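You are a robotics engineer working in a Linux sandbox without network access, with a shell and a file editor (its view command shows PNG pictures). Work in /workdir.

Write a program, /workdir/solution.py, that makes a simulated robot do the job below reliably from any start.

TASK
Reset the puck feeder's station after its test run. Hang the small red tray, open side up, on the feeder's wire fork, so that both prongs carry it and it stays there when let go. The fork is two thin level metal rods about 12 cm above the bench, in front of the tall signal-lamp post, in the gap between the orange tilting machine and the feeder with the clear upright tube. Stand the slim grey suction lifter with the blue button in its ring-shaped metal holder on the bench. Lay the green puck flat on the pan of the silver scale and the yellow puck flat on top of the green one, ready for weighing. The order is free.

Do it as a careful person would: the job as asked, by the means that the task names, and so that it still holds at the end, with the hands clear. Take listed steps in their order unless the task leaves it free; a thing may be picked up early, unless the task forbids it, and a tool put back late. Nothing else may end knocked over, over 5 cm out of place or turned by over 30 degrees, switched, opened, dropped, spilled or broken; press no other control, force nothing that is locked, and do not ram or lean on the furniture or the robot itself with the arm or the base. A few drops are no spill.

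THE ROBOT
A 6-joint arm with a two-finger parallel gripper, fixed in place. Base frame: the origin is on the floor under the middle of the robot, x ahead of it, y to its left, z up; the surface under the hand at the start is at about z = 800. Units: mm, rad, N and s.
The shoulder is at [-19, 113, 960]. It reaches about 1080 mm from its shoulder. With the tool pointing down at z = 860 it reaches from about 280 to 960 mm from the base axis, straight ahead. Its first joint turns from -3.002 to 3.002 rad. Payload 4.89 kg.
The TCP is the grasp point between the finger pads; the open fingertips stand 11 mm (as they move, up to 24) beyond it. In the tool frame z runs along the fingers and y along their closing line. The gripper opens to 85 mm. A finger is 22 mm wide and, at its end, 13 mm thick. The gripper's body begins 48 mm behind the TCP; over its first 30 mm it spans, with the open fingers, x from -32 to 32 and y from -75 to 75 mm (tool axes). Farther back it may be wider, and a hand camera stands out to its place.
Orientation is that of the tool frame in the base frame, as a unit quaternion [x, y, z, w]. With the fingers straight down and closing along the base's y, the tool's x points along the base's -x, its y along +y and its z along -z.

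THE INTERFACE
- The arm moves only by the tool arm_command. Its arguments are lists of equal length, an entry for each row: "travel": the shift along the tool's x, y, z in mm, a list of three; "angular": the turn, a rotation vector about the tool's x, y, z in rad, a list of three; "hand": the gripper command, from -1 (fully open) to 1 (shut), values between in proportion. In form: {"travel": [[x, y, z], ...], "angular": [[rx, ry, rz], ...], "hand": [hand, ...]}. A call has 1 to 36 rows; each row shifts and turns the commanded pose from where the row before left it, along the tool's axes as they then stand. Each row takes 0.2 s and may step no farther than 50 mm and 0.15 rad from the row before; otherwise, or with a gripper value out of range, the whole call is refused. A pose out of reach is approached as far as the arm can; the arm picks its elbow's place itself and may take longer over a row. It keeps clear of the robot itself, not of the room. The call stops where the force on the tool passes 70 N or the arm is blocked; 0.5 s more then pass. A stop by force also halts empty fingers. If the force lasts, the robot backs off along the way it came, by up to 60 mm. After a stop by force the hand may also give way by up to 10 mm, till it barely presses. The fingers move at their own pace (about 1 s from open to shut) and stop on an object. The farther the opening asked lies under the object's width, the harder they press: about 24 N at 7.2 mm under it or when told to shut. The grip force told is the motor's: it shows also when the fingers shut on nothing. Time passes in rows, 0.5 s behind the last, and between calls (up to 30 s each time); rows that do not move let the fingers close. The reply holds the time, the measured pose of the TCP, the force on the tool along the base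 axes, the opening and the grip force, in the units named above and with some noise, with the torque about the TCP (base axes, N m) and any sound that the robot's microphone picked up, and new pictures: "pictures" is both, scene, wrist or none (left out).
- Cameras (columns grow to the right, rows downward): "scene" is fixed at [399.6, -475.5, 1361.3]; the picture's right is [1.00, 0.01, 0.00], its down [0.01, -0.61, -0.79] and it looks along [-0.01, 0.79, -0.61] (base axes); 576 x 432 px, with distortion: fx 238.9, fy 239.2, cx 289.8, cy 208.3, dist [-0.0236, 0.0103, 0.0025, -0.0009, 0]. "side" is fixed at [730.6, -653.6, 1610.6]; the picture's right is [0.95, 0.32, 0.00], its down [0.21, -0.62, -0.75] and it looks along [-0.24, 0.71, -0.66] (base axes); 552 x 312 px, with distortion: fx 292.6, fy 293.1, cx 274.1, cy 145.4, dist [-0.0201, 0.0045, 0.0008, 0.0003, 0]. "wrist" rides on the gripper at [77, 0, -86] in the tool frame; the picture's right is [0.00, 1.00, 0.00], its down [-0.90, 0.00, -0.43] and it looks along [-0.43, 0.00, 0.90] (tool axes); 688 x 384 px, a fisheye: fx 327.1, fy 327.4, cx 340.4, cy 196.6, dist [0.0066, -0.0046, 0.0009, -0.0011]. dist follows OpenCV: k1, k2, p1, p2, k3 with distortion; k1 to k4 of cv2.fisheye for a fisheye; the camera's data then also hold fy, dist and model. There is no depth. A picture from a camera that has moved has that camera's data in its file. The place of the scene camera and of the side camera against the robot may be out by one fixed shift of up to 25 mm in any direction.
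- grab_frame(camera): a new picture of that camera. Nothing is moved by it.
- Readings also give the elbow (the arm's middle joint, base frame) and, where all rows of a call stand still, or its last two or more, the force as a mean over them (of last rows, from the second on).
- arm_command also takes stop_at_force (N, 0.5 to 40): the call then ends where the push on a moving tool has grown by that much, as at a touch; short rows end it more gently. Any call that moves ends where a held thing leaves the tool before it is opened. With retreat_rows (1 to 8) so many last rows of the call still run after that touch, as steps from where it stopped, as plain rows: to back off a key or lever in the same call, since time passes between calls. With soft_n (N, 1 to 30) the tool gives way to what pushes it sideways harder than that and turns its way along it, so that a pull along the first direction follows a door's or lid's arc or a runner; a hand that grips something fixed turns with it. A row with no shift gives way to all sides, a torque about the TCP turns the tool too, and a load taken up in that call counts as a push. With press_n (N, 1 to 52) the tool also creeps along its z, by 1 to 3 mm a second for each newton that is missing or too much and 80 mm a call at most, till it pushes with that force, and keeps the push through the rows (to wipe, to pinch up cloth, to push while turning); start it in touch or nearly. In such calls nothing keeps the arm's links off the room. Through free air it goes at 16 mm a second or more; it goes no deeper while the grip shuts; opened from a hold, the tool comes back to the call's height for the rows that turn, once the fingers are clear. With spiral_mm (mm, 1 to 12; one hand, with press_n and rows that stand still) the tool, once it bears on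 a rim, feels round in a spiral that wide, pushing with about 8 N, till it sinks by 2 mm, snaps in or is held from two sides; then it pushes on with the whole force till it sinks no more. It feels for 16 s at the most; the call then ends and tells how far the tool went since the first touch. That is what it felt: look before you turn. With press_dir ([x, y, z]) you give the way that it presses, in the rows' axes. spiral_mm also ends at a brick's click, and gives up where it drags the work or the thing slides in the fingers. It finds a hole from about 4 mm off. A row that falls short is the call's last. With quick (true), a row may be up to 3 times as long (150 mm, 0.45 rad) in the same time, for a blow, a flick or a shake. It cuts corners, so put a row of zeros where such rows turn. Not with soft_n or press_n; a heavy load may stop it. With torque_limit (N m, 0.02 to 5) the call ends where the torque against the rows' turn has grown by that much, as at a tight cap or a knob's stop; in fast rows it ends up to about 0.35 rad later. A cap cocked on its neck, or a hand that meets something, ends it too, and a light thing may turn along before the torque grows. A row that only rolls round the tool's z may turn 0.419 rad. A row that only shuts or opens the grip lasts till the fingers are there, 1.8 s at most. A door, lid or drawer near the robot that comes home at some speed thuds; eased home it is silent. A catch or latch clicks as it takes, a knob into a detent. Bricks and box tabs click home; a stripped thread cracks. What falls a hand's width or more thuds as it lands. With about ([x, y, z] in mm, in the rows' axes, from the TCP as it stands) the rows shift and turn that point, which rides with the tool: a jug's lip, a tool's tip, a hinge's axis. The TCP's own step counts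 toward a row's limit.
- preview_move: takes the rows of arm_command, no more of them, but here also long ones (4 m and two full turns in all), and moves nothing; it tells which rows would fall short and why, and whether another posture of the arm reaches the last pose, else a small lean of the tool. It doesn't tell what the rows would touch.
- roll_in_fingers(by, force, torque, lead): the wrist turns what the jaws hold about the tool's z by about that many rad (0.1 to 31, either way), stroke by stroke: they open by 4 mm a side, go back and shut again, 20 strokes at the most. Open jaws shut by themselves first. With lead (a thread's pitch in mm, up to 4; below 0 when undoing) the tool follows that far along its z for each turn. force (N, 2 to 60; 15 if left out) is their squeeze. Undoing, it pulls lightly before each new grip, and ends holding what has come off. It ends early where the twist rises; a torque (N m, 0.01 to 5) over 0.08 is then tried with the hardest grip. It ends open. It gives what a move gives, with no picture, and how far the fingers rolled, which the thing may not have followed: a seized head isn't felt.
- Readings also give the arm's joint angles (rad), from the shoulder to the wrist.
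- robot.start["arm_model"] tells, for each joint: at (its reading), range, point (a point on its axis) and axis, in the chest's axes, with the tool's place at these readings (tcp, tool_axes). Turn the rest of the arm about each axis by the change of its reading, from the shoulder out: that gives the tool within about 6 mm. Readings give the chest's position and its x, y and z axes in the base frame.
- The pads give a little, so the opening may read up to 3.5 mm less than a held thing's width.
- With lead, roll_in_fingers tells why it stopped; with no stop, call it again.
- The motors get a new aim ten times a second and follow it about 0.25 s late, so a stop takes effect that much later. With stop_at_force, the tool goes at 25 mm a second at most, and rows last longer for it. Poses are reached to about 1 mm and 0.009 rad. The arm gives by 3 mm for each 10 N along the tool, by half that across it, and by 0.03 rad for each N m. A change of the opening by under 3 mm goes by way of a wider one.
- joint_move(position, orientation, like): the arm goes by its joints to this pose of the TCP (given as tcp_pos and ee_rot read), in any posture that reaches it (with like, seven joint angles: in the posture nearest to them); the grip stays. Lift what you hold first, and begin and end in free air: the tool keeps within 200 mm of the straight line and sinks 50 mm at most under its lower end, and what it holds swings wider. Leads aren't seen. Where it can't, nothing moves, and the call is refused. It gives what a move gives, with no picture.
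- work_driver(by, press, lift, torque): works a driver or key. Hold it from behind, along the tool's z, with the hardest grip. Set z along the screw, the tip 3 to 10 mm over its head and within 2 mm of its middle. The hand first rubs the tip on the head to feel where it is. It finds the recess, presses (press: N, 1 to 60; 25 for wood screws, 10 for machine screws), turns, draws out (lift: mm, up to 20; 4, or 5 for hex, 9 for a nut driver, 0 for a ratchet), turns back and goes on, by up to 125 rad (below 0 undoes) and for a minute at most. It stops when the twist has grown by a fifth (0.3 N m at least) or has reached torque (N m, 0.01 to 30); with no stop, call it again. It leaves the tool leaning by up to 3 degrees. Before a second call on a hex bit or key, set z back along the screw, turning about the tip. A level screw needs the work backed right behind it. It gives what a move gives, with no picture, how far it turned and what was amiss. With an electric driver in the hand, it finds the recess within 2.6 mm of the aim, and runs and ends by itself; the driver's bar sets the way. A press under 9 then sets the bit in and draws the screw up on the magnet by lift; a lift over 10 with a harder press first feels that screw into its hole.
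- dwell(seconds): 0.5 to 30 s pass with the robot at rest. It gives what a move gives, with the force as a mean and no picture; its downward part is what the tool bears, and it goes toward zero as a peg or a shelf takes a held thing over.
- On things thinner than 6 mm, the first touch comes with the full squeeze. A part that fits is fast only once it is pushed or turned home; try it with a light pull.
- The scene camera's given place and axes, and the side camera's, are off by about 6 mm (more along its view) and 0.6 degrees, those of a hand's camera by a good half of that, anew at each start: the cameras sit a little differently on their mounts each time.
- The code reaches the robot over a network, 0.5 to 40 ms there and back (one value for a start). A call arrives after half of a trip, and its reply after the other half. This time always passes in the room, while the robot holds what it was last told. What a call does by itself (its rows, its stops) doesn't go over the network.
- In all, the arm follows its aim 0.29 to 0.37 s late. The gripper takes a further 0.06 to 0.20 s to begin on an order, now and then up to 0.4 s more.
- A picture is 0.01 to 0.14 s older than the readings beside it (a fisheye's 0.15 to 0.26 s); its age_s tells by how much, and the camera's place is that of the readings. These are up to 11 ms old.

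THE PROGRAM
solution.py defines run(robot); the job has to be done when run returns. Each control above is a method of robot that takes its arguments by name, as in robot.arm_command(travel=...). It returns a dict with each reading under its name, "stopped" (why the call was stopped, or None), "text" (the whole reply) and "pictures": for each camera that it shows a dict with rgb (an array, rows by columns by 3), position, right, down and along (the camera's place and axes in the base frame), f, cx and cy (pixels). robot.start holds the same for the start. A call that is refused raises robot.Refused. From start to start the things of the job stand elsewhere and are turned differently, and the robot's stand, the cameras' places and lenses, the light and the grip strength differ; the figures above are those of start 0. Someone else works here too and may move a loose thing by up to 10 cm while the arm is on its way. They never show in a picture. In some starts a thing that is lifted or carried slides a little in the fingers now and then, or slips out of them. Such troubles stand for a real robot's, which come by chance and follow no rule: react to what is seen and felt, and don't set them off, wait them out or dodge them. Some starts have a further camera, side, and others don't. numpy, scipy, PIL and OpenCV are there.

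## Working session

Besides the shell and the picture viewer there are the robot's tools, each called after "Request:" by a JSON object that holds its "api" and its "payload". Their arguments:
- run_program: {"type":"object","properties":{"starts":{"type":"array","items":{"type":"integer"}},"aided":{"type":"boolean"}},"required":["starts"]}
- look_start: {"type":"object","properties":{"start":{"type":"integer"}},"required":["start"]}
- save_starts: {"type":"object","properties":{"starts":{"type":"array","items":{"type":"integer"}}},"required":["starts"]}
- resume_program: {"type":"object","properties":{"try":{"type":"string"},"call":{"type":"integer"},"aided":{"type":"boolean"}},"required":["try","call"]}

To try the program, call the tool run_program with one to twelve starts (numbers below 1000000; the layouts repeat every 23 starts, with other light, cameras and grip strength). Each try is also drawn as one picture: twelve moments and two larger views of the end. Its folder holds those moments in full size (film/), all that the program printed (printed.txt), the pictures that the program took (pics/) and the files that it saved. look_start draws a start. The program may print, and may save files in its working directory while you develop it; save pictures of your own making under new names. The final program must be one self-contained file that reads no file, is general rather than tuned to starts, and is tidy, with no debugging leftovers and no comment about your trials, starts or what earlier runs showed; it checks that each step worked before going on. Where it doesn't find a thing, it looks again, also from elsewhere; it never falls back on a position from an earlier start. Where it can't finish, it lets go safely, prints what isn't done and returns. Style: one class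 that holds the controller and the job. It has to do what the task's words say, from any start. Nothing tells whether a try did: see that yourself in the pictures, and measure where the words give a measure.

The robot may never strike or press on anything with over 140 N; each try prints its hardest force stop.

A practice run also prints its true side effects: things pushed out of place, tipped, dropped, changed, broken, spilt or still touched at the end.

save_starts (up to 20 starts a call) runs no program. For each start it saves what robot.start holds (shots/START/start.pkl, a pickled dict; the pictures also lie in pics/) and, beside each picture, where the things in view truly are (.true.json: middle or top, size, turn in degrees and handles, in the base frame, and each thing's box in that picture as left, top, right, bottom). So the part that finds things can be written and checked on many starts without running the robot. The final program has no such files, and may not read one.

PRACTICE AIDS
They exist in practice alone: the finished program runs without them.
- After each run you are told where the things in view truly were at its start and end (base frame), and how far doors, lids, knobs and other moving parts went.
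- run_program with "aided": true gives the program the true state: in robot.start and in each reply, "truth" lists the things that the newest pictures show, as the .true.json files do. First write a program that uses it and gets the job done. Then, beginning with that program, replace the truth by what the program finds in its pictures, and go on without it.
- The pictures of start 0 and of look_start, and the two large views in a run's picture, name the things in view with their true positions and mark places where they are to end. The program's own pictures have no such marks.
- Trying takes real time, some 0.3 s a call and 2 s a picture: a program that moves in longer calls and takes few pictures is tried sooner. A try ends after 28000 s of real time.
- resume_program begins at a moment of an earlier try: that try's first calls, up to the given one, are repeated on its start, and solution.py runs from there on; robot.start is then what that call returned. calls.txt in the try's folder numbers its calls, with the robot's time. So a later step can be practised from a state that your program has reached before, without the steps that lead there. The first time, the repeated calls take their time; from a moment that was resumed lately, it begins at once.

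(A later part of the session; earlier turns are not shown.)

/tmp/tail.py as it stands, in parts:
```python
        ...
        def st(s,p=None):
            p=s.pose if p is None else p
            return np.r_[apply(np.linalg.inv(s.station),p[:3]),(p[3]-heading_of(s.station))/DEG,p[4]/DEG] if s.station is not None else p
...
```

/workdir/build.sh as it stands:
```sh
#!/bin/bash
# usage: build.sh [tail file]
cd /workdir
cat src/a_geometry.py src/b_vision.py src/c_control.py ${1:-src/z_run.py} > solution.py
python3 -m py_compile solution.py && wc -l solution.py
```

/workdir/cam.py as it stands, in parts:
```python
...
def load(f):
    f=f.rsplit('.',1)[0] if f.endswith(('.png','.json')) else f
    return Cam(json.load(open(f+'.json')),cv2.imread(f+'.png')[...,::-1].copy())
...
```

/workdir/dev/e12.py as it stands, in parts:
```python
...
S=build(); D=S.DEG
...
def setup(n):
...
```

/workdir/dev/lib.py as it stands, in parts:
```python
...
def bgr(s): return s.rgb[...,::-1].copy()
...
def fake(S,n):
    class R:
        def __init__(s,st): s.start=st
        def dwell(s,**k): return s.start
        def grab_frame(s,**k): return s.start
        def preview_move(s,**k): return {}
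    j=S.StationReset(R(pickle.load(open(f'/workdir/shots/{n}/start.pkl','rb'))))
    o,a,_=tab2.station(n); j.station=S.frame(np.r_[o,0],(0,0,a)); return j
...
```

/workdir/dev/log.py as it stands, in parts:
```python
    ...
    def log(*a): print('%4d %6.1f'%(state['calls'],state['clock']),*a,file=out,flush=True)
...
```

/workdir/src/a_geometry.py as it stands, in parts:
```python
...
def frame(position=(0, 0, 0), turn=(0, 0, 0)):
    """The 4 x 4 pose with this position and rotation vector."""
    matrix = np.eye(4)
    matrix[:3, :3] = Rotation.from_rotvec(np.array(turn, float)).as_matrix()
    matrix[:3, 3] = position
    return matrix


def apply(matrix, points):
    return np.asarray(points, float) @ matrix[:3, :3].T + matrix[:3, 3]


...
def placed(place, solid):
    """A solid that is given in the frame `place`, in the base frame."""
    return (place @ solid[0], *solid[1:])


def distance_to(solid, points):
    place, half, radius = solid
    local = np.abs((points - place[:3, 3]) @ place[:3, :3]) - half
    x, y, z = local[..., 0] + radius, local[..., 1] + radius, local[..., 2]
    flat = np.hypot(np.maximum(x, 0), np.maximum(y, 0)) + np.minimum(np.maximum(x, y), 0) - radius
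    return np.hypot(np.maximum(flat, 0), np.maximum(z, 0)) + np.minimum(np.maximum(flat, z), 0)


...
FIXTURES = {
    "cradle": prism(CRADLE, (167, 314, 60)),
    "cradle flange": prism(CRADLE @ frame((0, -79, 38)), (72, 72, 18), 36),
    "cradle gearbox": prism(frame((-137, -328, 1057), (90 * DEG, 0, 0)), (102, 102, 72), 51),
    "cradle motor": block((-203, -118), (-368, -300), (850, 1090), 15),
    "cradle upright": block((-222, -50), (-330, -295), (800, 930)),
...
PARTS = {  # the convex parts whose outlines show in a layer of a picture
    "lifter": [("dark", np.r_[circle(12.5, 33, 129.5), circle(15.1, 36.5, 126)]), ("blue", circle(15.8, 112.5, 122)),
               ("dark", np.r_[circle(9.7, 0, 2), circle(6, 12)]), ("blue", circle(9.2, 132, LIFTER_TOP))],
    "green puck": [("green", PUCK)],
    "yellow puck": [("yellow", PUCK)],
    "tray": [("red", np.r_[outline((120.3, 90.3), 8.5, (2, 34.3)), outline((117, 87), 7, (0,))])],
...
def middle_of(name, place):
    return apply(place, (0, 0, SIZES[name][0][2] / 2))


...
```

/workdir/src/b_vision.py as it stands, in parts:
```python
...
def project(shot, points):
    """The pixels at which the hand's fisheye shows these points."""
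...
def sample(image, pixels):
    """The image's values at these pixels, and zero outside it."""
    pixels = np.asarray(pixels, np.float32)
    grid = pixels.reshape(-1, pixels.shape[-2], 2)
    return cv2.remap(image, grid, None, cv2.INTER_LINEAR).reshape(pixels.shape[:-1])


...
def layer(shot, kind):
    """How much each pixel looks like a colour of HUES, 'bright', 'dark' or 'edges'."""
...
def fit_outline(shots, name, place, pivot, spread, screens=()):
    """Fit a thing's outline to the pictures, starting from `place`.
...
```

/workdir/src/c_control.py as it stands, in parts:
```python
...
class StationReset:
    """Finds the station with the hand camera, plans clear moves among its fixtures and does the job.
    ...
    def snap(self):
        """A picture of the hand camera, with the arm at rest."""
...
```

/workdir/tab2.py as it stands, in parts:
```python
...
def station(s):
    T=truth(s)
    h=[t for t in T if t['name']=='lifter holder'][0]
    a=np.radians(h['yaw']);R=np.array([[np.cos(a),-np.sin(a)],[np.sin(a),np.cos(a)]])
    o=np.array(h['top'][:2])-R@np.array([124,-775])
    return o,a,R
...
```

Request:
{"api": "run_program", "payload": {"starts": [142,36,1025,1002,1071,1006,1010,1053,25], "aided": true}}

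```text
start 142: the program ran to its end; ended at 41 s after 46 calls; force stops 0; side effects: none; picture: runs/035_start142/film.png
truly, at the start (base frame, mm): catch tray middle [334.0, -263.0, 817.0], turned 41.0 degrees; tray fork under the feeder outlet top [860.0, -75.0, 925.0], turned -45.0 degrees; suction lifter middle [552.0, -493.0, 864.0], turned -96.0 degrees; lifter holder top [400.0, -710.0, 842.0], turned -45.0 degrees; puck middle [600.0, -647.0, 810.0], turned 75.0 degrees; bench scale pan top [156.0, -402.0, 818.0], turned -45.0 degrees; puck middle [764.0, -447.0, 810.0], turned -162.0 degrees; bench scale middle [144.0, -415.0, 809.0], turned -45.0 degrees; bench scale tare button middle [122.0, -515.0, 819.0], slid to -0.0 (shut 0.0, open 2.0); square block middle [275.0, -532.0, 814.0], turned -34.0 degrees; square block middle [231.0, -575.0, 814.0], turned -40.0 degrees
truly, at the end (base frame, mm): catch tray middle [334.0, -263.0, 817.0], turned 41.0 degrees; tray fork under the feeder outlet top [860.0, -75.0, 925.0], turned -45.0 degrees; suction lifter middle [552.0, -493.0, 864.0], turned -96.0 degrees; lifter holder top [400.0, -710.0, 842.0], turned -45.0 degrees; puck middle [600.0, -647.0, 810.0], turned 75.0 degrees; bench scale pan top [156.0, -402.0, 818.0], turned -45.0 degrees; puck middle [764.0, -447.0, 810.0], turned -162.0 degrees; bench scale middle [144.0, -415.0, 809.0], turned -45.0 degrees; square block middle [275.0, -532.0, 814.0], turned -34.0 degrees; bench scale tare button middle [122.0, -515.0, 819.0], slid to -0.0 (shut 0.0, open 2.0); square block middle [231.0, -575.0, 814.0], turned -40.0 degrees; square block middle [317.0, -574.0, 814.0], turned -48.0 degrees; lifter button middle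 [552.0, -493.0, 931.0], slid to -0.0 (shut 0.0, open 2.0); block tray middle [296.0, -595.0, 808.0], turned -46.0 degrees; square block middle [273.0, -618.0, 814.0], turned -53.0 degrees; square block middle [359.0, -616.0, 814.0], turned -39.0 degrees
truly, parts that move: bench scale tare button slides from 0 (shut) to 2 (open) mm: -0 at the start, -0 to -0 on the way, -0 at the end; lifter button slides from 0 (shut) to 2 (open) mm: -0 at the start, -0 to -0 on the way, -0 at the end; orange cradle turns from -45 (shut) to 45 (open) degrees: 41 at the start, 41 to 41 on the way, 41 at the end; pendant feed key slides from 0 (shut) to 2 (open) mm: -0 at the start, -0 to -0 on the way, -0 at the end; scan key slides from 0 (shut) to 2 (open) mm: -0 at the start, -0 to -0 on the way, -0 at the end; mode switch turns from -35 (shut) to 35 (open) degrees: 35 at the start, 35 to 35 on the way, 35 at the end; clear key slides from 0 (shut) to 2 (open) mm: -0 at the start, -0 to -0 on the way, -0 at the end
found True [859.9 -74.2]

start 36: the program ran to its end; ended at 43 s after 47 calls; force stops 0; side effects: none; picture: runs/035_start36/film.png
truly, at the start (base frame, mm): catch tray middle [456.0, -193.0, 817.0], turned -121.0 degrees; tray fork under the feeder outlet top [931.0, -145.0, 925.0], turned -45.0 degrees; suction lifter middle [659.0, -673.0, 864.0], turned 159.0 degrees; lifter holder top [471.0, -781.0, 842.0], turned -45.0 degrees; puck middle [784.0, -554.0, 810.0], turned 118.0 degrees; bench scale pan top [330.0, -370.0, 818.0], turned -45.0 degrees; puck middle [691.0, -580.0, 810.0], turned 49.0 degrees; bench scale tare button middle [295.0, -483.0, 819.0], slid to -0.0 (shut 0.0, open 2.0); bench scale middle [317.0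, -383.0, 809.0], turned -45.0 degrees
truly, at the end (base frame, mm): catch tray middle [456.0, -193.0, 817.0], turned -121.0 degrees; tray fork under the feeder outlet top [931.0, -145.0, 925.0], turned -45.0 degrees; suction lifter middle [659.0, -673.0, 864.0], turned 159.0 degrees; lifter holder top [471.0, -781.0, 842.0], turned -45.0 degrees; puck middle [784.0, -554.0, 810.0], turned 118.0 degrees; bench scale pan top [330.0, -370.0, 818.0], turned -45.0 degrees; puck middle [691.0, -580.0, 810.0], turned 49.0 degrees; bench scale tare button middle [295.0, -483.0, 819.0], slid to -0.0 (shut 0.0, open 2.0); bench scale middle [317.0, -383.0, 809.0], turned -45.0 degrees; square block middle [404.0, -544.0, 814.0], turned -40.0 degrees; square block middle [448.0, -500.0, 814.0], turned -34.0 degrees; square block middle [446.0, -586.0, 814.0], turned -53.0 degrees; square block middle [490.0, -542.0, 814.0], turned -48.0 degrees; block tray middle [469.0, -563.0, 808.0], turned -46.0 degrees; square block middle [489.0, -628.0, 814.0], turned -43.0 degrees; square block middle [533.0, -585.0, 814.0], turned -39.0 degrees
truly, parts that move: bench scale tare button slides from 0 (shut) to 2 (open) mm: -0 at the start, -0 to -0 on the way, -0 at the end; orange cradle turns from -45 (shut) to 45 (open) degrees: 41 at the start, 41 to 41 on the way, 41 at the end; lifter button slides from 0 (shut) to 2 (open) mm: -0 at the start, -0 to -0 on the way, -0 at the end; pendant feed key slides from 0 (shut) to 2 (open) mm: -0 at the start, -0 to -0 on the way, -0 at the end; scan key slides from 0 (shut) to 2 (open) mm: -0 at the start, -0 to -0 on the way, -0 at the end; clear key slides from 0 (shut) to 2 (open) mm: -0 at the start, -0 to -0 on the way, -0 at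 the end; mode switch turns from -35 (shut) to 35 (open) degrees: 35 at the start, 35 to 35 on the way, 35 at the end
found True [ 929.3 -145.4]

start 1025: the program ran to its end; ended at 44 s after 45 calls; force stops 0; side effects: none; picture: runs/035_start1025/film.png
truly, at the start (base frame, mm): catch tray middle [456.0, -193.0, 817.0], turned -121.0 degrees; tray fork under the feeder outlet top [931.0, -145.0, 925.0], turned -45.0 degrees; suction lifter middle [659.0, -673.0, 864.0], turned 159.0 degrees; lifter holder top [471.0, -781.0, 842.0], turned -45.0 degrees; puck middle [784.0, -554.0, 810.0], turned 118.0 degrees; bench scale pan top [330.0, -370.0, 818.0], turned -45.0 degrees; puck middle [691.0, -580.0, 810.0], turned 49.0 degrees
truly, at the end (base frame, mm): catch tray middle [456.0, -193.0, 817.0], turned -121.0 degrees; tray fork under the feeder outlet top [931.0, -145.0, 925.0], turned -45.0 degrees; suction lifter middle [659.0, -673.0, 864.0], turned 159.0 degrees; lifter holder top [471.0, -781.0, 842.0], turned -45.0 degrees; puck middle [784.0, -554.0, 810.0], turned 118.0 degrees; bench scale pan top [330.0, -370.0, 818.0], turned -45.0 degrees; puck middle [691.0, -580.0, 810.0], turned 49.0 degrees; bench scale tare button middle [295.0, -483.0, 819.0], slid to -0.0 (shut 0.0, open 2.0); bench scale middle [317.0, -383.0, 809.0], turned -45.0 degrees; square block middle [404.0, -544.0, 814.0], turned -40.0 degrees; square block middle [448.0, -500.0, 814.0], turned -34.0 degrees; square block middle [446.0, -586.0, 814.0], turned -53.0 degrees; square block middle [490.0, -542.0, 814.0], turned -48.0 degrees; block tray middle [469.0, -563.0, 808.0], turned -46.0 degrees; square block middle [489.0, -628.0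, 814.0], turned -43.0 degrees; square block middle [533.0, -585.0, 814.0], turned -39.0 degrees
truly, parts that move: orange cradle turns from -45 (shut) to 45 (open) degrees: 41 at the start, 41 to 41 on the way, 41 at the end; bench scale tare button slides from 0 (shut) to 2 (open) mm: -0 at the start, -0 to -0 on the way, -0 at the end; lifter button slides from 0 (shut) to 2 (open) mm: -0 at the start, -0 to -0 on the way, -0 at the end; pendant feed key slides from 0 (shut) to 2 (open) mm: -0 at the start, -0 to -0 on the way, -0 at the end; scan key slides from 0 (shut) to 2 (open) mm: -0 at the start, -0 to -0 on the way, -0 at the end; clear key slides from 0 (shut) to 2 (open) mm: -0 at the start, -0 to -0 on the way, -0 at the end; mode switch turns from -35 (shut) to 35 (open) degrees: 35 at the start, 35 to 35 on the way, 35 at the end
found True [ 931.1 -145.8]

start 1002: the program ran to its end; ended at 45 s after 46 calls; force stops 0; side effects: none; picture: runs/035_start1002/film.png
truly, at the start (base frame, mm): catch tray middle [456.0, -193.0, 817.0], turned -121.0 degrees; tray fork under the feeder outlet top [931.0, -145.0, 925.0], turned -45.0 degrees; suction lifter middle [659.0, -673.0, 864.0], turned 159.0 degrees; lifter holder top [471.0, -781.0, 842.0], turned -45.0 degrees; puck middle [784.0, -554.0, 810.0], turned 118.0 degrees; bench scale pan top [330.0, -370.0, 818.0], turned -45.0 degrees; puck middle [691.0, -580.0, 810.0], turned 49.0 degrees; bench scale tare button middle [295.0, -483.0, 819.0], slid to -0.0 (shut 0.0, open 2.0); bench scale middle [317.0, -383.0, 809.0], turned -45.0 degrees
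truly, at the end (base frame, mm): catch tray middle [456.0, -193.0, 817.0], turned -121.0 degrees; tray fork under the feeder outlet top [931.0, -145.0, 925.0], turned -45.0 degrees; suction lifter middle [659.0, -673.0, 864.0], turned 159.0 degrees; lifter holder top [471.0, -781.0, 842.0], turned -45.0 degrees; puck middle [784.0, -554.0, 810.0], turned 118.0 degrees; bench scale pan top [330.0, -370.0, 818.0], turned -45.0 degrees; puck middle [691.0, -580.0, 810.0], turned 49.0 degrees; bench scale tare button middle [295.0, -483.0, 819.0], slid to -0.0 (shut 0.0, open 2.0); bench scale middle [317.0, -383.0, 809.0], turned -45.0 degrees; square block middle [404.0, -544.0, 814.0], turned -40.0 degrees; square block middle [448.0, -500.0, 814.0], turned -34.0 degrees; square block middle [446.0, -586.0, 814.0], turned -53.0 degrees; square block middle [490.0, -542.0, 814.0], turned -48.0 degrees; block tray middle [469.0, -563.0, 808.0], turned -46.0 degrees; square block middle [489.0, -628.0, 814.0], turned -43.0 degrees; square block middle [533.0, -585.0, 814.0], turned -39.0 degrees
truly, parts that move: bench scale tare button slides from 0 (shut) to 2 (open) mm: -0 at the start, -0 to -0 on the way, -0 at the end; orange cradle turns from -45 (shut) to 45 (open) degrees: 41 at the start, 41 to 41 on the way, 41 at the end; lifter button slides from 0 (shut) to 2 (open) mm: -0 at the start, -0 to -0 on the way, -0 at the end; pendant feed key slides from 0 (shut) to 2 (open) mm: -0 at the start, -0 to -0 on the way, -0 at the end; scan key slides from 0 (shut) to 2 (open) mm: -0 at the start, -0 to -0 on the way, -0 at the end; clear key slides from 0 (shut) to 2 (open) mm: -0 at the start, -0 to -0 on the way, -0 at the end; mode switch turns from -35 (shut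) to 35 (open) degrees: 35 at the start, 35 to 35 on the way, 35 at the end
found True [ 929.4 -144.2]

start 1071: the program ran to its end; ended at 42 s after 45 calls; force stops 0; side effects: none; picture: runs/035_start1071/film.png
truly, at the start (base frame, mm): catch tray middle [456.0, -193.0, 817.0], turned -121.0 degrees; tray fork under the feeder outlet top [931.0, -145.0, 925.0], turned -45.0 degrees; suction lifter middle [659.0, -673.0, 864.0], turned 159.0 degrees; lifter holder top [471.0, -781.0, 842.0], turned -45.0 degrees; puck middle [784.0, -554.0, 810.0], turned 118.0 degrees; bench scale pan top [330.0, -370.0, 818.0], turned -45.0 degrees; puck middle [691.0, -580.0, 810.0], turned 49.0 degrees; bench scale middle [317.0, -383.0, 809.0], turned -45.0 degrees; bench scale tare button middle [295.0, -483.0, 819.0], slid to -0.0 (shut 0.0, open 2.0); square block middle [404.0, -544.0, 814.0], turned -40.0 degrees; square block middle [448.0, -500.0, 814.0], turned -34.0 degrees
truly, at the end (base frame, mm): catch tray middle [456.0, -193.0, 817.0], turned -121.0 degrees; tray fork under the feeder outlet top [931.0, -145.0, 925.0], turned -45.0 degrees; suction lifter middle [659.0, -673.0, 864.0], turned 159.0 degrees; lifter holder top [471.0, -781.0, 842.0], turned -45.0 degrees; puck middle [784.0, -554.0, 810.0], turned 118.0 degrees; bench scale pan top [330.0, -370.0, 818.0], turned -45.0 degrees; puck middle [691.0, -580.0, 810.0], turned 49.0 degrees; bench scale tare button middle [295.0, -483.0, 819.0], slid to -0.0 (shut 0.0, open 2.0); bench scale middle [317.0, -383.0, 809.0], turned -45.0 degrees; square block middle [404.0, -544.0, 814.0], turned -40.0 degrees; square block middle [448.0, -500.0, 814.0], turned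 -34.0 degrees; square block middle [446.0, -586.0, 814.0], turned -53.0 degrees; square block middle [490.0, -542.0, 814.0], turned -48.0 degrees; block tray middle [469.0, -563.0, 808.0], turned -46.0 degrees; square block middle [489.0, -628.0, 814.0], turned -43.0 degrees; square block middle [533.0, -585.0, 814.0], turned -39.0 degrees
truly, parts that move: bench scale tare button slides from 0 (shut) to 2 (open) mm: -0 at the start, -0 to -0 on the way, -0 at the end; orange cradle turns from -45 (shut) to 45 (open) degrees: 41 at the start, 41 to 41 on the way, 41 at the end; lifter button slides from 0 (shut) to 2 (open) mm: -0 at the start, -0 to -0 on the way, -0 at the end; pendant feed key slides from 0 (shut) to 2 (open) mm: -0 at the start, -0 to -0 on the way, -0 at the end; scan key slides from 0 (shut) to 2 (open) mm: -0 at the start, -0 to -0 on the way, -0 at the end; clear key slides from 0 (shut) to 2 (open) mm: -0 at the start, -0 to -0 on the way, -0 at the end; mode switch turns from -35 (shut) to 35 (open) degrees: 35 at the start, 35 to 35 on the way, 35 at the end
found True [ 929.8 -145. ]

start 1006: the program ran to its end; ended at 42 s after 45 calls; force stops 0; side effects: none; picture: runs/035_start1006/film.png
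truly, at the start (base frame, mm): catch tray middle [236.0, 712.0, 817.0], turned -90.0 degrees; tray fork under the feeder outlet top [4.0, 860.0, 925.0], turned 45.0 degrees; suction lifter middle [390.0, 662.0, 864.0], turned 155.0 degrees; lifter holder top [640.0, 399.0, 842.0], turned 45.0 degrees; puck middle [448.0, 728.0, 810.0], turned 1.0 degrees; bench scale pan top [254.0, 234.0, 818.0], turned 45.0 degrees; puck middle [334.0, 856.0, 810.0], turned -140.0 degrees; orange cradle middle [4.0, 667.0, 1057.0], turned to 41.0 degrees (shut -45.0, open 45.0)
truly, at the end (base frame, mm): catch tray middle [236.0, 712.0, 817.0], turned -90.0 degrees; tray fork under the feeder outlet top [4.0, 860.0, 925.0], turned 45.0 degrees; suction lifter middle [390.0, 662.0, 864.0], turned 155.0 degrees; lifter holder top [640.0, 399.0, 842.0], turned 45.0 degrees; puck middle [448.0, 728.0, 810.0], turned 1.0 degrees; bench scale pan top [254.0, 234.0, 818.0], turned 45.0 degrees; puck middle [334.0, 856.0, 810.0], turned -140.0 degrees; bench scale tare button middle [366.0, 199.0, 819.0], slid to -0.0 (shut 0.0, open 2.0); bench scale middle [267.0, 221.0, 809.0], turned 45.0 degrees; square block middle [383.0, 352.0, 814.0], turned 56.0 degrees; square block middle [427.0, 308.0, 814.0], turned 50.0 degrees; square block middle [426.0, 394.0, 814.0], turned 42.0 degrees; square block middle [470.0, 351.0, 814.0], turned 37.0 degrees; block tray middle [447.0, 373.0, 808.0], turned 44.0 degrees; square block middle [468.0, 437.0, 814.0], turned 51.0 degrees; square block middle [512.0, 393.0, 814.0], turned 47.0 degrees
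truly, parts that move: orange cradle turns from -45 (shut) to 45 (open) degrees: 41 at the start, 41 to 41 on the way, 41 at the end; lifter button slides from 0 (shut) to 2 (open) mm: -0 at the start, -0 to -0 on the way, -0 at the end; bench scale tare button slides from 0 (shut) to 2 (open) mm: -0 at the start, -0 to -0 on the way, -0 at the end; mode switch turns from -35 (shut) to 35 (open) degrees: 35 at the start, 35 to 35 on the way, 35 at the end; pendant feed key slides from 0 (shut) to 2 (open) mm: -0 at the start, -0 to -0 on the way, -0 at the end; scan key slides from 0 (shut) to 2 (open) mm: -0 at the start, -0 to -0 on the way, -0 at the end; clear key slides from 0 (shut) to 2 (open) mm: -0 at the start, -0 to -0 on the way, -0 at the end
found True [  5.3 860.4]

start 1010: the program ran to its end; ended at 44 s after 45 calls; force stops 0; side effects: none; picture: runs/035_start1010/film.png
truly, at the start (base frame, mm): catch tray middle [668.0, 241.0, 817.0], turned -67.0 degrees; tray fork under the feeder outlet top [611.0, 705.0, 925.0], turned 0.0 degrees; suction lifter middle [789.0, 380.0, 864.0], turned -21.0 degrees; lifter holder top [735.0, -70.0, 842.0], turned 0.0 degrees; puck middle [678.0, 389.0, 810.0], turned 2.0 degrees; bench scale pan top [345.0, 94.0, 818.0], turned 0.0 degrees; puck middle [843.0, 228.0, 810.0], turned 134.0 degrees; orange cradle middle [474.0, 569.0, 1057.0], turned to 41.0 degrees (shut -45.0, open 45.0)
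truly, at the end (base frame, mm): catch tray middle [668.0, 241.0, 817.0], turned -67.0 degrees; tray fork under the feeder outlet top [611.0, 705.0, 925.0], turned 0.0 degrees; suction lifter middle [789.0, 380.0, 864.0], turned -21.0 degrees; lifter holder top [735.0, -70.0, 842.0], turned 0.0 degrees; puck middle [678.0, 389.0, 810.0], turned 2.0 degrees; bench scale pan top [345.0, 94.0, 818.0], turned 0.0 degrees; puck middle [843.0, 228.0, 810.0], turned 134.0 degrees; bench scale tare button middle [400.0, -10.0, 819.0], slid to -0.0 (shut 0.0, open 2.0); bench scale middle [345.0, 76.0, 809.0], turned 0.0 degrees; square block middle [520.0, 86.0, 814.0], turned 11.0 degrees; square block middle [520.0, 24.0, 814.0], turned 5.0 degrees; square block middle [580.0, 86.0, 814.0], turned -3.0 degrees; square block middle [580.0, 24.0, 814.0], turned -8.0 degrees; block tray middle [580.0, 56.0, 808.0], turned -1.0 degrees; square block middle [640.0, 86.0, 814.0], turned 6.0 degrees; square block middle [640.0, 24.0, 814.0], turned 2.0 degrees
truly, parts that move: orange cradle turns from -45 (shut) to 45 (open) degrees: 41 at the start, 41 to 41 on the way, 41 at the end; bench scale tare button slides from 0 (shut) to 2 (open) mm: -0 at the start, -0 to -0 on the way, -0 at the end; lifter button slides from 0 (shut) to 2 (open) mm: -0 at the start, -0 to -0 on the way, -0 at the end; pendant feed key slides from 0 (shut) to 2 (open) mm: -0 at the start, -0 to -0 on the way, -0 at the end; scan key slides from 0 (shut) to 2 (open) mm: -0 at the start, -0 to -0 on the way, -0 at the end; mode switch turns from -35 (shut) to 35 (open) degrees: 35 at the start, 35 to 35 on the way, 35 at the end; clear key slides from 0 (shut) to 2 (open) mm: -0 at the start, -0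 to -0 on the way, -0 at the end
found True [610.9 706.2]

start 1053: the program ran to its end; ended at 42 s after 45 calls; force stops 0; side effects: none; picture: runs/035_start1053/film.png
truly, at the start (base frame, mm): catch tray middle [679.0, 110.0, 817.0], turned -8.0 degrees; tray fork under the feeder outlet top [611.0, 605.0, 925.0], turned 0.0 degrees; suction lifter middle [675.0, -80.0, 864.0], turned 170.0 degrees; lifter holder top [735.0, -170.0, 842.0], turned 0.0 degrees; puck middle [845.0, 5.0, 810.0], turned -58.0 degrees; bench scale pan top [345.0, -149.0, 818.0], turned 0.0 degrees; puck middle [674.0, 229.0, 810.0], turned 127.0 degrees; orange cradle middle [474.0, 469.0, 1057.0], turned to 41.0 degrees (shut -45.0, open 45.0)
truly, at the end (base frame, mm): catch tray middle [679.0, 110.0, 817.0], turned -8.0 degrees; tray fork under the feeder outlet top [611.0, 605.0, 925.0], turned 0.0 degrees; suction lifter middle [675.0, -80.0, 864.0], turned 170.0 degrees; lifter holder top [735.0, -170.0, 842.0], turned 0.0 degrees; puck middle [845.0, 5.0, 810.0], turned -58.0 degrees; bench scale pan top [345.0, -149.0, 818.0], turned 0.0 degrees; puck middle [674.0, 229.0, 810.0], turned 127.0 degrees; bench scale middle [345.0, -167.0, 809.0], turned 0.0 degrees; lifter button middle [675.0, -80.0, 931.0], slid to -0.0 (shut 0.0, open 2.0); square block middle [520.0, -157.0, 814.0], turned 11.0 degrees; bench scale tare button middle [400.0, -253.0, 819.0], slid to -0.0 (shut 0.0, open 2.0); square block middle [580.0, -157.0, 814.0], turned -3.0 degrees; square block middle [520.0, -219.0, 814.0], turned 5.0 degrees; block tray middle [580.0, -187.0, 808.0], turned -1.0 degrees; square block middle [580.0, -219.0, 814.0], turned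 -8.0 degrees; square block middle [640.0, -157.0, 814.0], turned 6.0 degrees
truly, parts that move: orange cradle turns from -45 (shut) to 45 (open) degrees: 41 at the start, 41 to 41 on the way, 41 at the end; lifter button slides from 0 (shut) to 2 (open) mm: -0 at the start, -0 to -0 on the way, -0 at the end; pendant feed key slides from 0 (shut) to 2 (open) mm: -0 at the start, -0 to -0 on the way, -0 at the end; scan key slides from 0 (shut) to 2 (open) mm: -0 at the start, -0 to -0 on the way, -0 at the end; mode switch turns from -35 (shut) to 35 (open) degrees: 35 at the start, 35 to 35 on the way, 35 at the end; clear key slides from 0 (shut) to 2 (open) mm: -0 at the start, -0 to -0 on the way, -0 at the end; bench scale tare button slides from 0 (shut) to 2 (open) mm: -0 at the start, -0 to -0 on the way, -0 at the end
found True [610.5 605.1]

start 25: the program ran to its end; ended at 42 s after 45 calls; force stops 0; side effects: none; picture: runs/035_start25/film.png
truly, at the start (base frame, mm): catch tray middle [504.0, -85.0, 817.0], turned 105.0 degrees; tray fork under the feeder outlet top [661.0, 455.0, 925.0], turned 0.0 degrees; suction lifter middle [708.0, -209.0, 864.0], turned 88.0 degrees; lifter holder top [785.0, -320.0, 842.0], turned 0.0 degrees; puck middle [761.0, -127.0, 810.0], turned -44.0 degrees; bench scale pan top [395.0, -339.0, 818.0], turned 0.0 degrees; puck middle [755.0, 168.0, 810.0], turned 124.0 degrees; orange cradle middle [524.0, 319.0, 1057.0], turned to 41.0 degrees (shut -45.0, open 45.0)
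truly, at the end (base frame, mm): catch tray middle [504.0, -85.0, 817.0], turned 105.0 degrees; tray fork under the feeder outlet top [661.0, 455.0, 925.0], turned 0.0 degrees; suction lifter middle [708.0, -209.0, 864.0], turned 88.0 degrees; lifter holder top [785.0, -320.0, 842.0], turned 0.0 degrees; puck middle [761.0, -127.0, 810.0], turned -44.0 degrees; bench scale pan top [395.0, -339.0, 818.0], turned 0.0 degrees; puck middle [755.0, 168.0, 810.0], turned 124.0 degrees; lifter button middle [708.0, -209.0, 931.0], slid to -0.0 (shut 0.0, open 2.0); bench scale middle [395.0, -357.0, 809.0], turned 0.0 degrees; square block middle [570.0, -347.0, 814.0], turned 11.0 degrees; square block middle [630.0, -347.0, 814.0], turned -3.0 degrees; square block middle [570.0, -409.0, 814.0], turned 5.0 degrees; bench scale tare button middle [450.0, -443.0, 819.0], slid to -0.0 (shut 0.0, open 2.0); block tray middle [630.0, -377.0, 808.0], turned -1.0 degrees; square block middle [630.0, -409.0, 814.0], turned -8.0 degrees; square block middle [690.0, -347.0, 814.0], turned 6.0 degrees
truly, parts that move: orange cradle turns from -45 (shut) to 45 (open) degrees: 41 at the start, 41 to 41 on the way, 41 at the end; lifter button slides from 0 (shut) to 2 (open) mm: -0 at the start, -0 to -0 on the way, -0 at the end; pendant feed key slides from 0 (shut) to 2 (open) mm: -0 at the start, -0 to -0 on the way, -0 at the end; scan key slides from 0 (shut) to 2 (open) mm: -0 at the start, -0 to -0 on the way, -0 at the end; clear key slides from 0 (shut) to 2 (open) mm: -0 at the start, -0 to -0 on the way, -0 at the end; mode switch turns from -35 (shut) to 35 (open) degrees: 35 at the start, 35 to 35 on the way, 35 at the end; bench scale tare button slides from 0 (shut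) to 2 (open) mm: -0 at the start, -0 to -0 on the way, -0 at the end
found True [661.7 455.7]
```

```bash
cd /workdir && cat > dev/e34.py <<'EOF'
import sys; sys.path.insert(0,'dev')
from e12 import *
np.set_printoptions(suppress=True,linewidth=200,precision=2)
rows=[]; sh_rows={}; models=set(); lay={n:setup(n).things for n in range(23)}
for f in sorted(glob.glob('shots/*/start.pkl')):
    n=int(f.split('/')[1]); st=pickle.load(open(f,'rb'))
    class R:
        start=st
        def dwell(**k): return st
        def grab_frame(**k): return st
    j=S.StationReset(R); sh=j.snap(); rel=np.linalg.inv(j.tool)@sh.given; p=st['pictures']['wrist']
    models.add((p.get('model'),sh.rgb.shape,len(sh.dist),tuple(sorted(st['pictures']))))
    rows.append((*rel[:3,3],*S.Rotation.from_matrix(rel[:3,:3]).as_rotvec(),*sh.focal,*sh.centre,j.arm.upper,j.arm.fore,j.arm.link,j.arm.hand,*j.arm.base))
    o,a,_=tab2.station(n%23); stn=S.frame(np.r_[o,0],(0,0,a))
    scr=[S.placed(stn,s) for s in S.FIXTURES.values()]
    for name in ('tray','green puck','yellow puck','block tray','lifter'):
        P=lay[n%23][name]; m=S.middle_of(name,P); px=S.project(sh,S.apply(P,S.PARTS[name][0][1]))
        ray=np.linspace(m+(0,0,30),sh.camera[:3,3],60)
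        if S.sample(sh.clear,px).min()<0.9 or min(S.distance_to(s,ray).min() for s in scr)<35 or np.linalg.norm(m-sh.camera[:3,3])>650: continue
        if 'puck' in name: sc=max(S.fit_outline([sh],name,lay[n%23][k],S.frame(m),(8,8,0,0,0,0.15))[1] for k in ('green puck','yellow puck'))
        else: sc=S.fit_outline([sh],name,P,S.frame(m),(8,8,0,0,0,0.15))[1]
        sh_rows.setdefault(name,[]).append((round(float(sc),2),n))
rows=np.array(rows); print(models); print(rows.min(0)); print(rows.max(0))
for k,v in sh_rows.items(): print(k,len(v),'median',np.median([x for x,_ in v]),sorted(v)[:7])
EOF
python3 dev/e34.py
```

```text
{('fisheye', (384, 688, 3), 4, ('scene', 'side', 'wrist'))}
[ 75.9   -0.87 -86.2   -0.35  -0.35   1.54 327.1  327.4  340.4  196.6  424.94 391.91  99.9  241.96  59.6   -0.2  959.8 ]
[ 77.9    0.9  -84.1   -0.35  -0.35   1.55 327.1  327.4  340.4  196.6  425.07 392.09 100.09 242.14  60.3    0.3  960.2 ]
tray 60 median 0.99 [(0.79, 1008), (0.84, 1036), (0.84, 1067), (0.87, 2), (0.87, 1043), (0.88, 0), (0.88, 8)]
block tray 54 median 1.0 [(0.58, 1008), (0.73, 1048), (0.78, 6), (0.78, 12), (0.79, 1037), (0.79, 1056), (0.8, 1059)]
lifter 48 median 0.71 [(0.61, 10), (0.62, 22), (0.64, 1067), (0.64, 1077), (0.67, 14), (0.67, 1026), (0.68, 11)]
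green puck 18 median 1.0 [(0.72, 34), (0.78, 1000), (0.91, 35), (0.94, 1054), (0.95, 22), (1.0, 10), (1.0, 12)]
yellow puck 31 median 0.97 [(0.0, 11), (0.0, 1026), (0.44, 1040), (0.48, 1067), (0.56, 1012), (0.6, 1022), (0.76, 5)]
```

```bash
cd /workdir && cat > dev/e35.py <<'EOF'
import sys; sys.path.insert(0,'dev')
from e12 import *
ims=[]
for n,name in [(11,'yellow puck'),(1026,'yellow puck'),(1040,'yellow puck'),(1067,'yellow puck'),(1012,'yellow puck'),(1022,'yellow puck'),(34,'green puck'),(1008,'block tray')]:
    st=pickle.load(open(f'shots/{n}/start.pkl','rb'))
    class R:
        start=st
        def dwell(**k): return st
        def grab_frame(**k): return st
    j=S.StationReset(R); sh=j.snap(); T=setup(n%23).things; P=T[name]
    c=S.project(sh,S.middle_of(name,P)).astype(int); r=70 if 'puck' in name else 90
    kind=S.PARTS[name][0][0]
    a=cv2.getRectSubPix(bgr(sh),(2*r,2*r),tuple(map(float,c))); b=cv2.getRectSubPix((S.layer(sh,kind)*255).astype(np.uint8),(2*r,2*r),tuple(map(float,c)))
    im=np.vstack([cv2.resize(a,(160,160)),cv2.cvtColor(cv2.resize(b,(160,160)),cv2.COLOR_GRAY2BGR)]); cv2.putText(im,str(n),(3,14),0,0.5,(0,0,255),1); ims.append(im)
cv2.imwrite('/tmp/v.png',np.hstack(ims))
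EOF
python3 dev/e35.py
```

```text
(no output)
```

View /tmp/v.png

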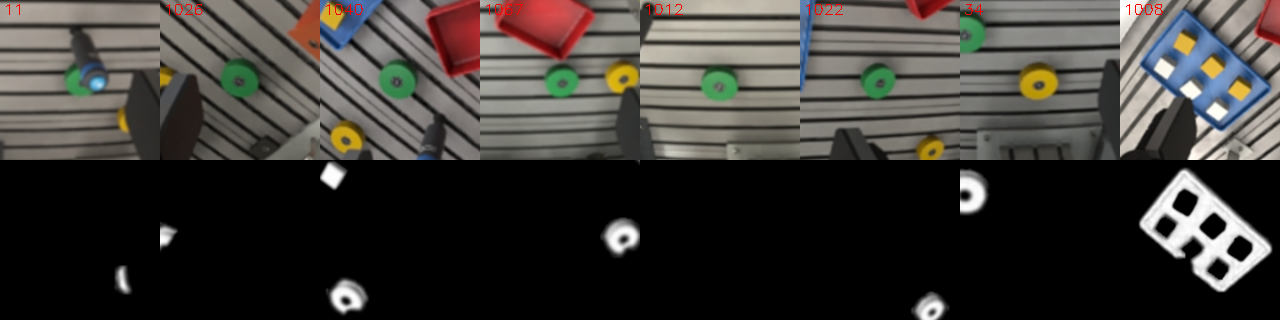

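```bash
cd /workdir && cp -r src src_bak_1930 && ./build.sh dev/log.py && cat > dev/sum.sh <<'EOF'
#!/bin/bash
# usage: sum.sh RUN : oddities in the logs
for d in /workdir/runs/$1_start*; do echo "== ${d##*_}"; grep -E "TROUBLE|BAD|NOT FOUND|lower False|   ! " $d/log.txt | sed 's/the force on the tool changed by as much as was asked; the commanded pose now lies.*/TOUCH/; s/; the commanded pose is.*//' | cut -c1-${W:-170}; done
EOF
chmod +x dev/sum.sh; dev/sum.sh 029 | grep -v "start142" | head -50
```

```text
1565 solution.py
== start135
== start136
== start137
== start138
 114  131.1    ! arm_command [621.8, 8.5, 878.3] F [-0.2, 1.0, 0.3] w 0.0 stopped in row 19: the held thing left the tool
 114  131.1 TROUBLE the tray slipped out of the fingers [  10.7 -495.   878.3   30.1    9.6] ['bring', 'set_aside', 'travel', 'follow', 'send', 'read']
 139  161.8    ! arm_command [620.4, -24.1, 878.4] F [0.9, 0.8, -0.7] w 0.0 stopped in row 17: the held thing left the tool
 139  161.8 TROUBLE the tray slipped out of the fingers [   9.3 -527.6  878.4   55.2    9.8] ['bring', 'set_aside', 'travel', 'follow', 'send', 'read']
== start139
== start140
 189  230.8    ! arm_command [692.4, 51.6, 860.1] F [-0.9, -1.6, -0.1] w 0.0 stopped in row 9: the held thing left the tool
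 189  230.8 TROUBLE the yellow puck slipped out of the fingers [  31.5 -403.1  860.1  -30.2   -9.7] ['bring', 'deliver', 'travel', 'follow', 'send', 'read']
== start141
   1    1.1    ! arm_command [166.5, -421.8, 1259.4] F [-0.1, 0.8, 0.3] w 85.1 out of reach, approached as far as the arm can: row 2 (row 2: the arm would meet the robot'
   1    1.1 TROUBLE the arm fell short of its aim [ 166.5 -421.8 1259.4    0.    -0. ] ['map_station', 'find_station', 'send']
   2    1.9    ! arm_command [166.5, -421.8, 1259.3] F [0.2, 0.3, 0.3] w 85.1 out of reach, approached as far as the arm can: row 1 (row 1: the arm would meet the robot's
   2    1.9 TROUBLE the arm fell short of its aim [ 166.5 -421.8 1259.3    0.    -0. ] ['map_station', 'find_station', 'send']
   3    2.8    ! arm_command [166.5, -421.8, 1259.4] F [-0.6, -1.2, -0.3] w 85.1 out of reach, approached as far as the arm can: row 1 (row 1: the arm would meet the robo
   3    2.8 TROUBLE the arm fell short of its aim [ 166.5 -421.8 1259.4    0.    -0. ] ['map_station', 'find_station', 'send']
== start143
== start144
== start145
== start146
```

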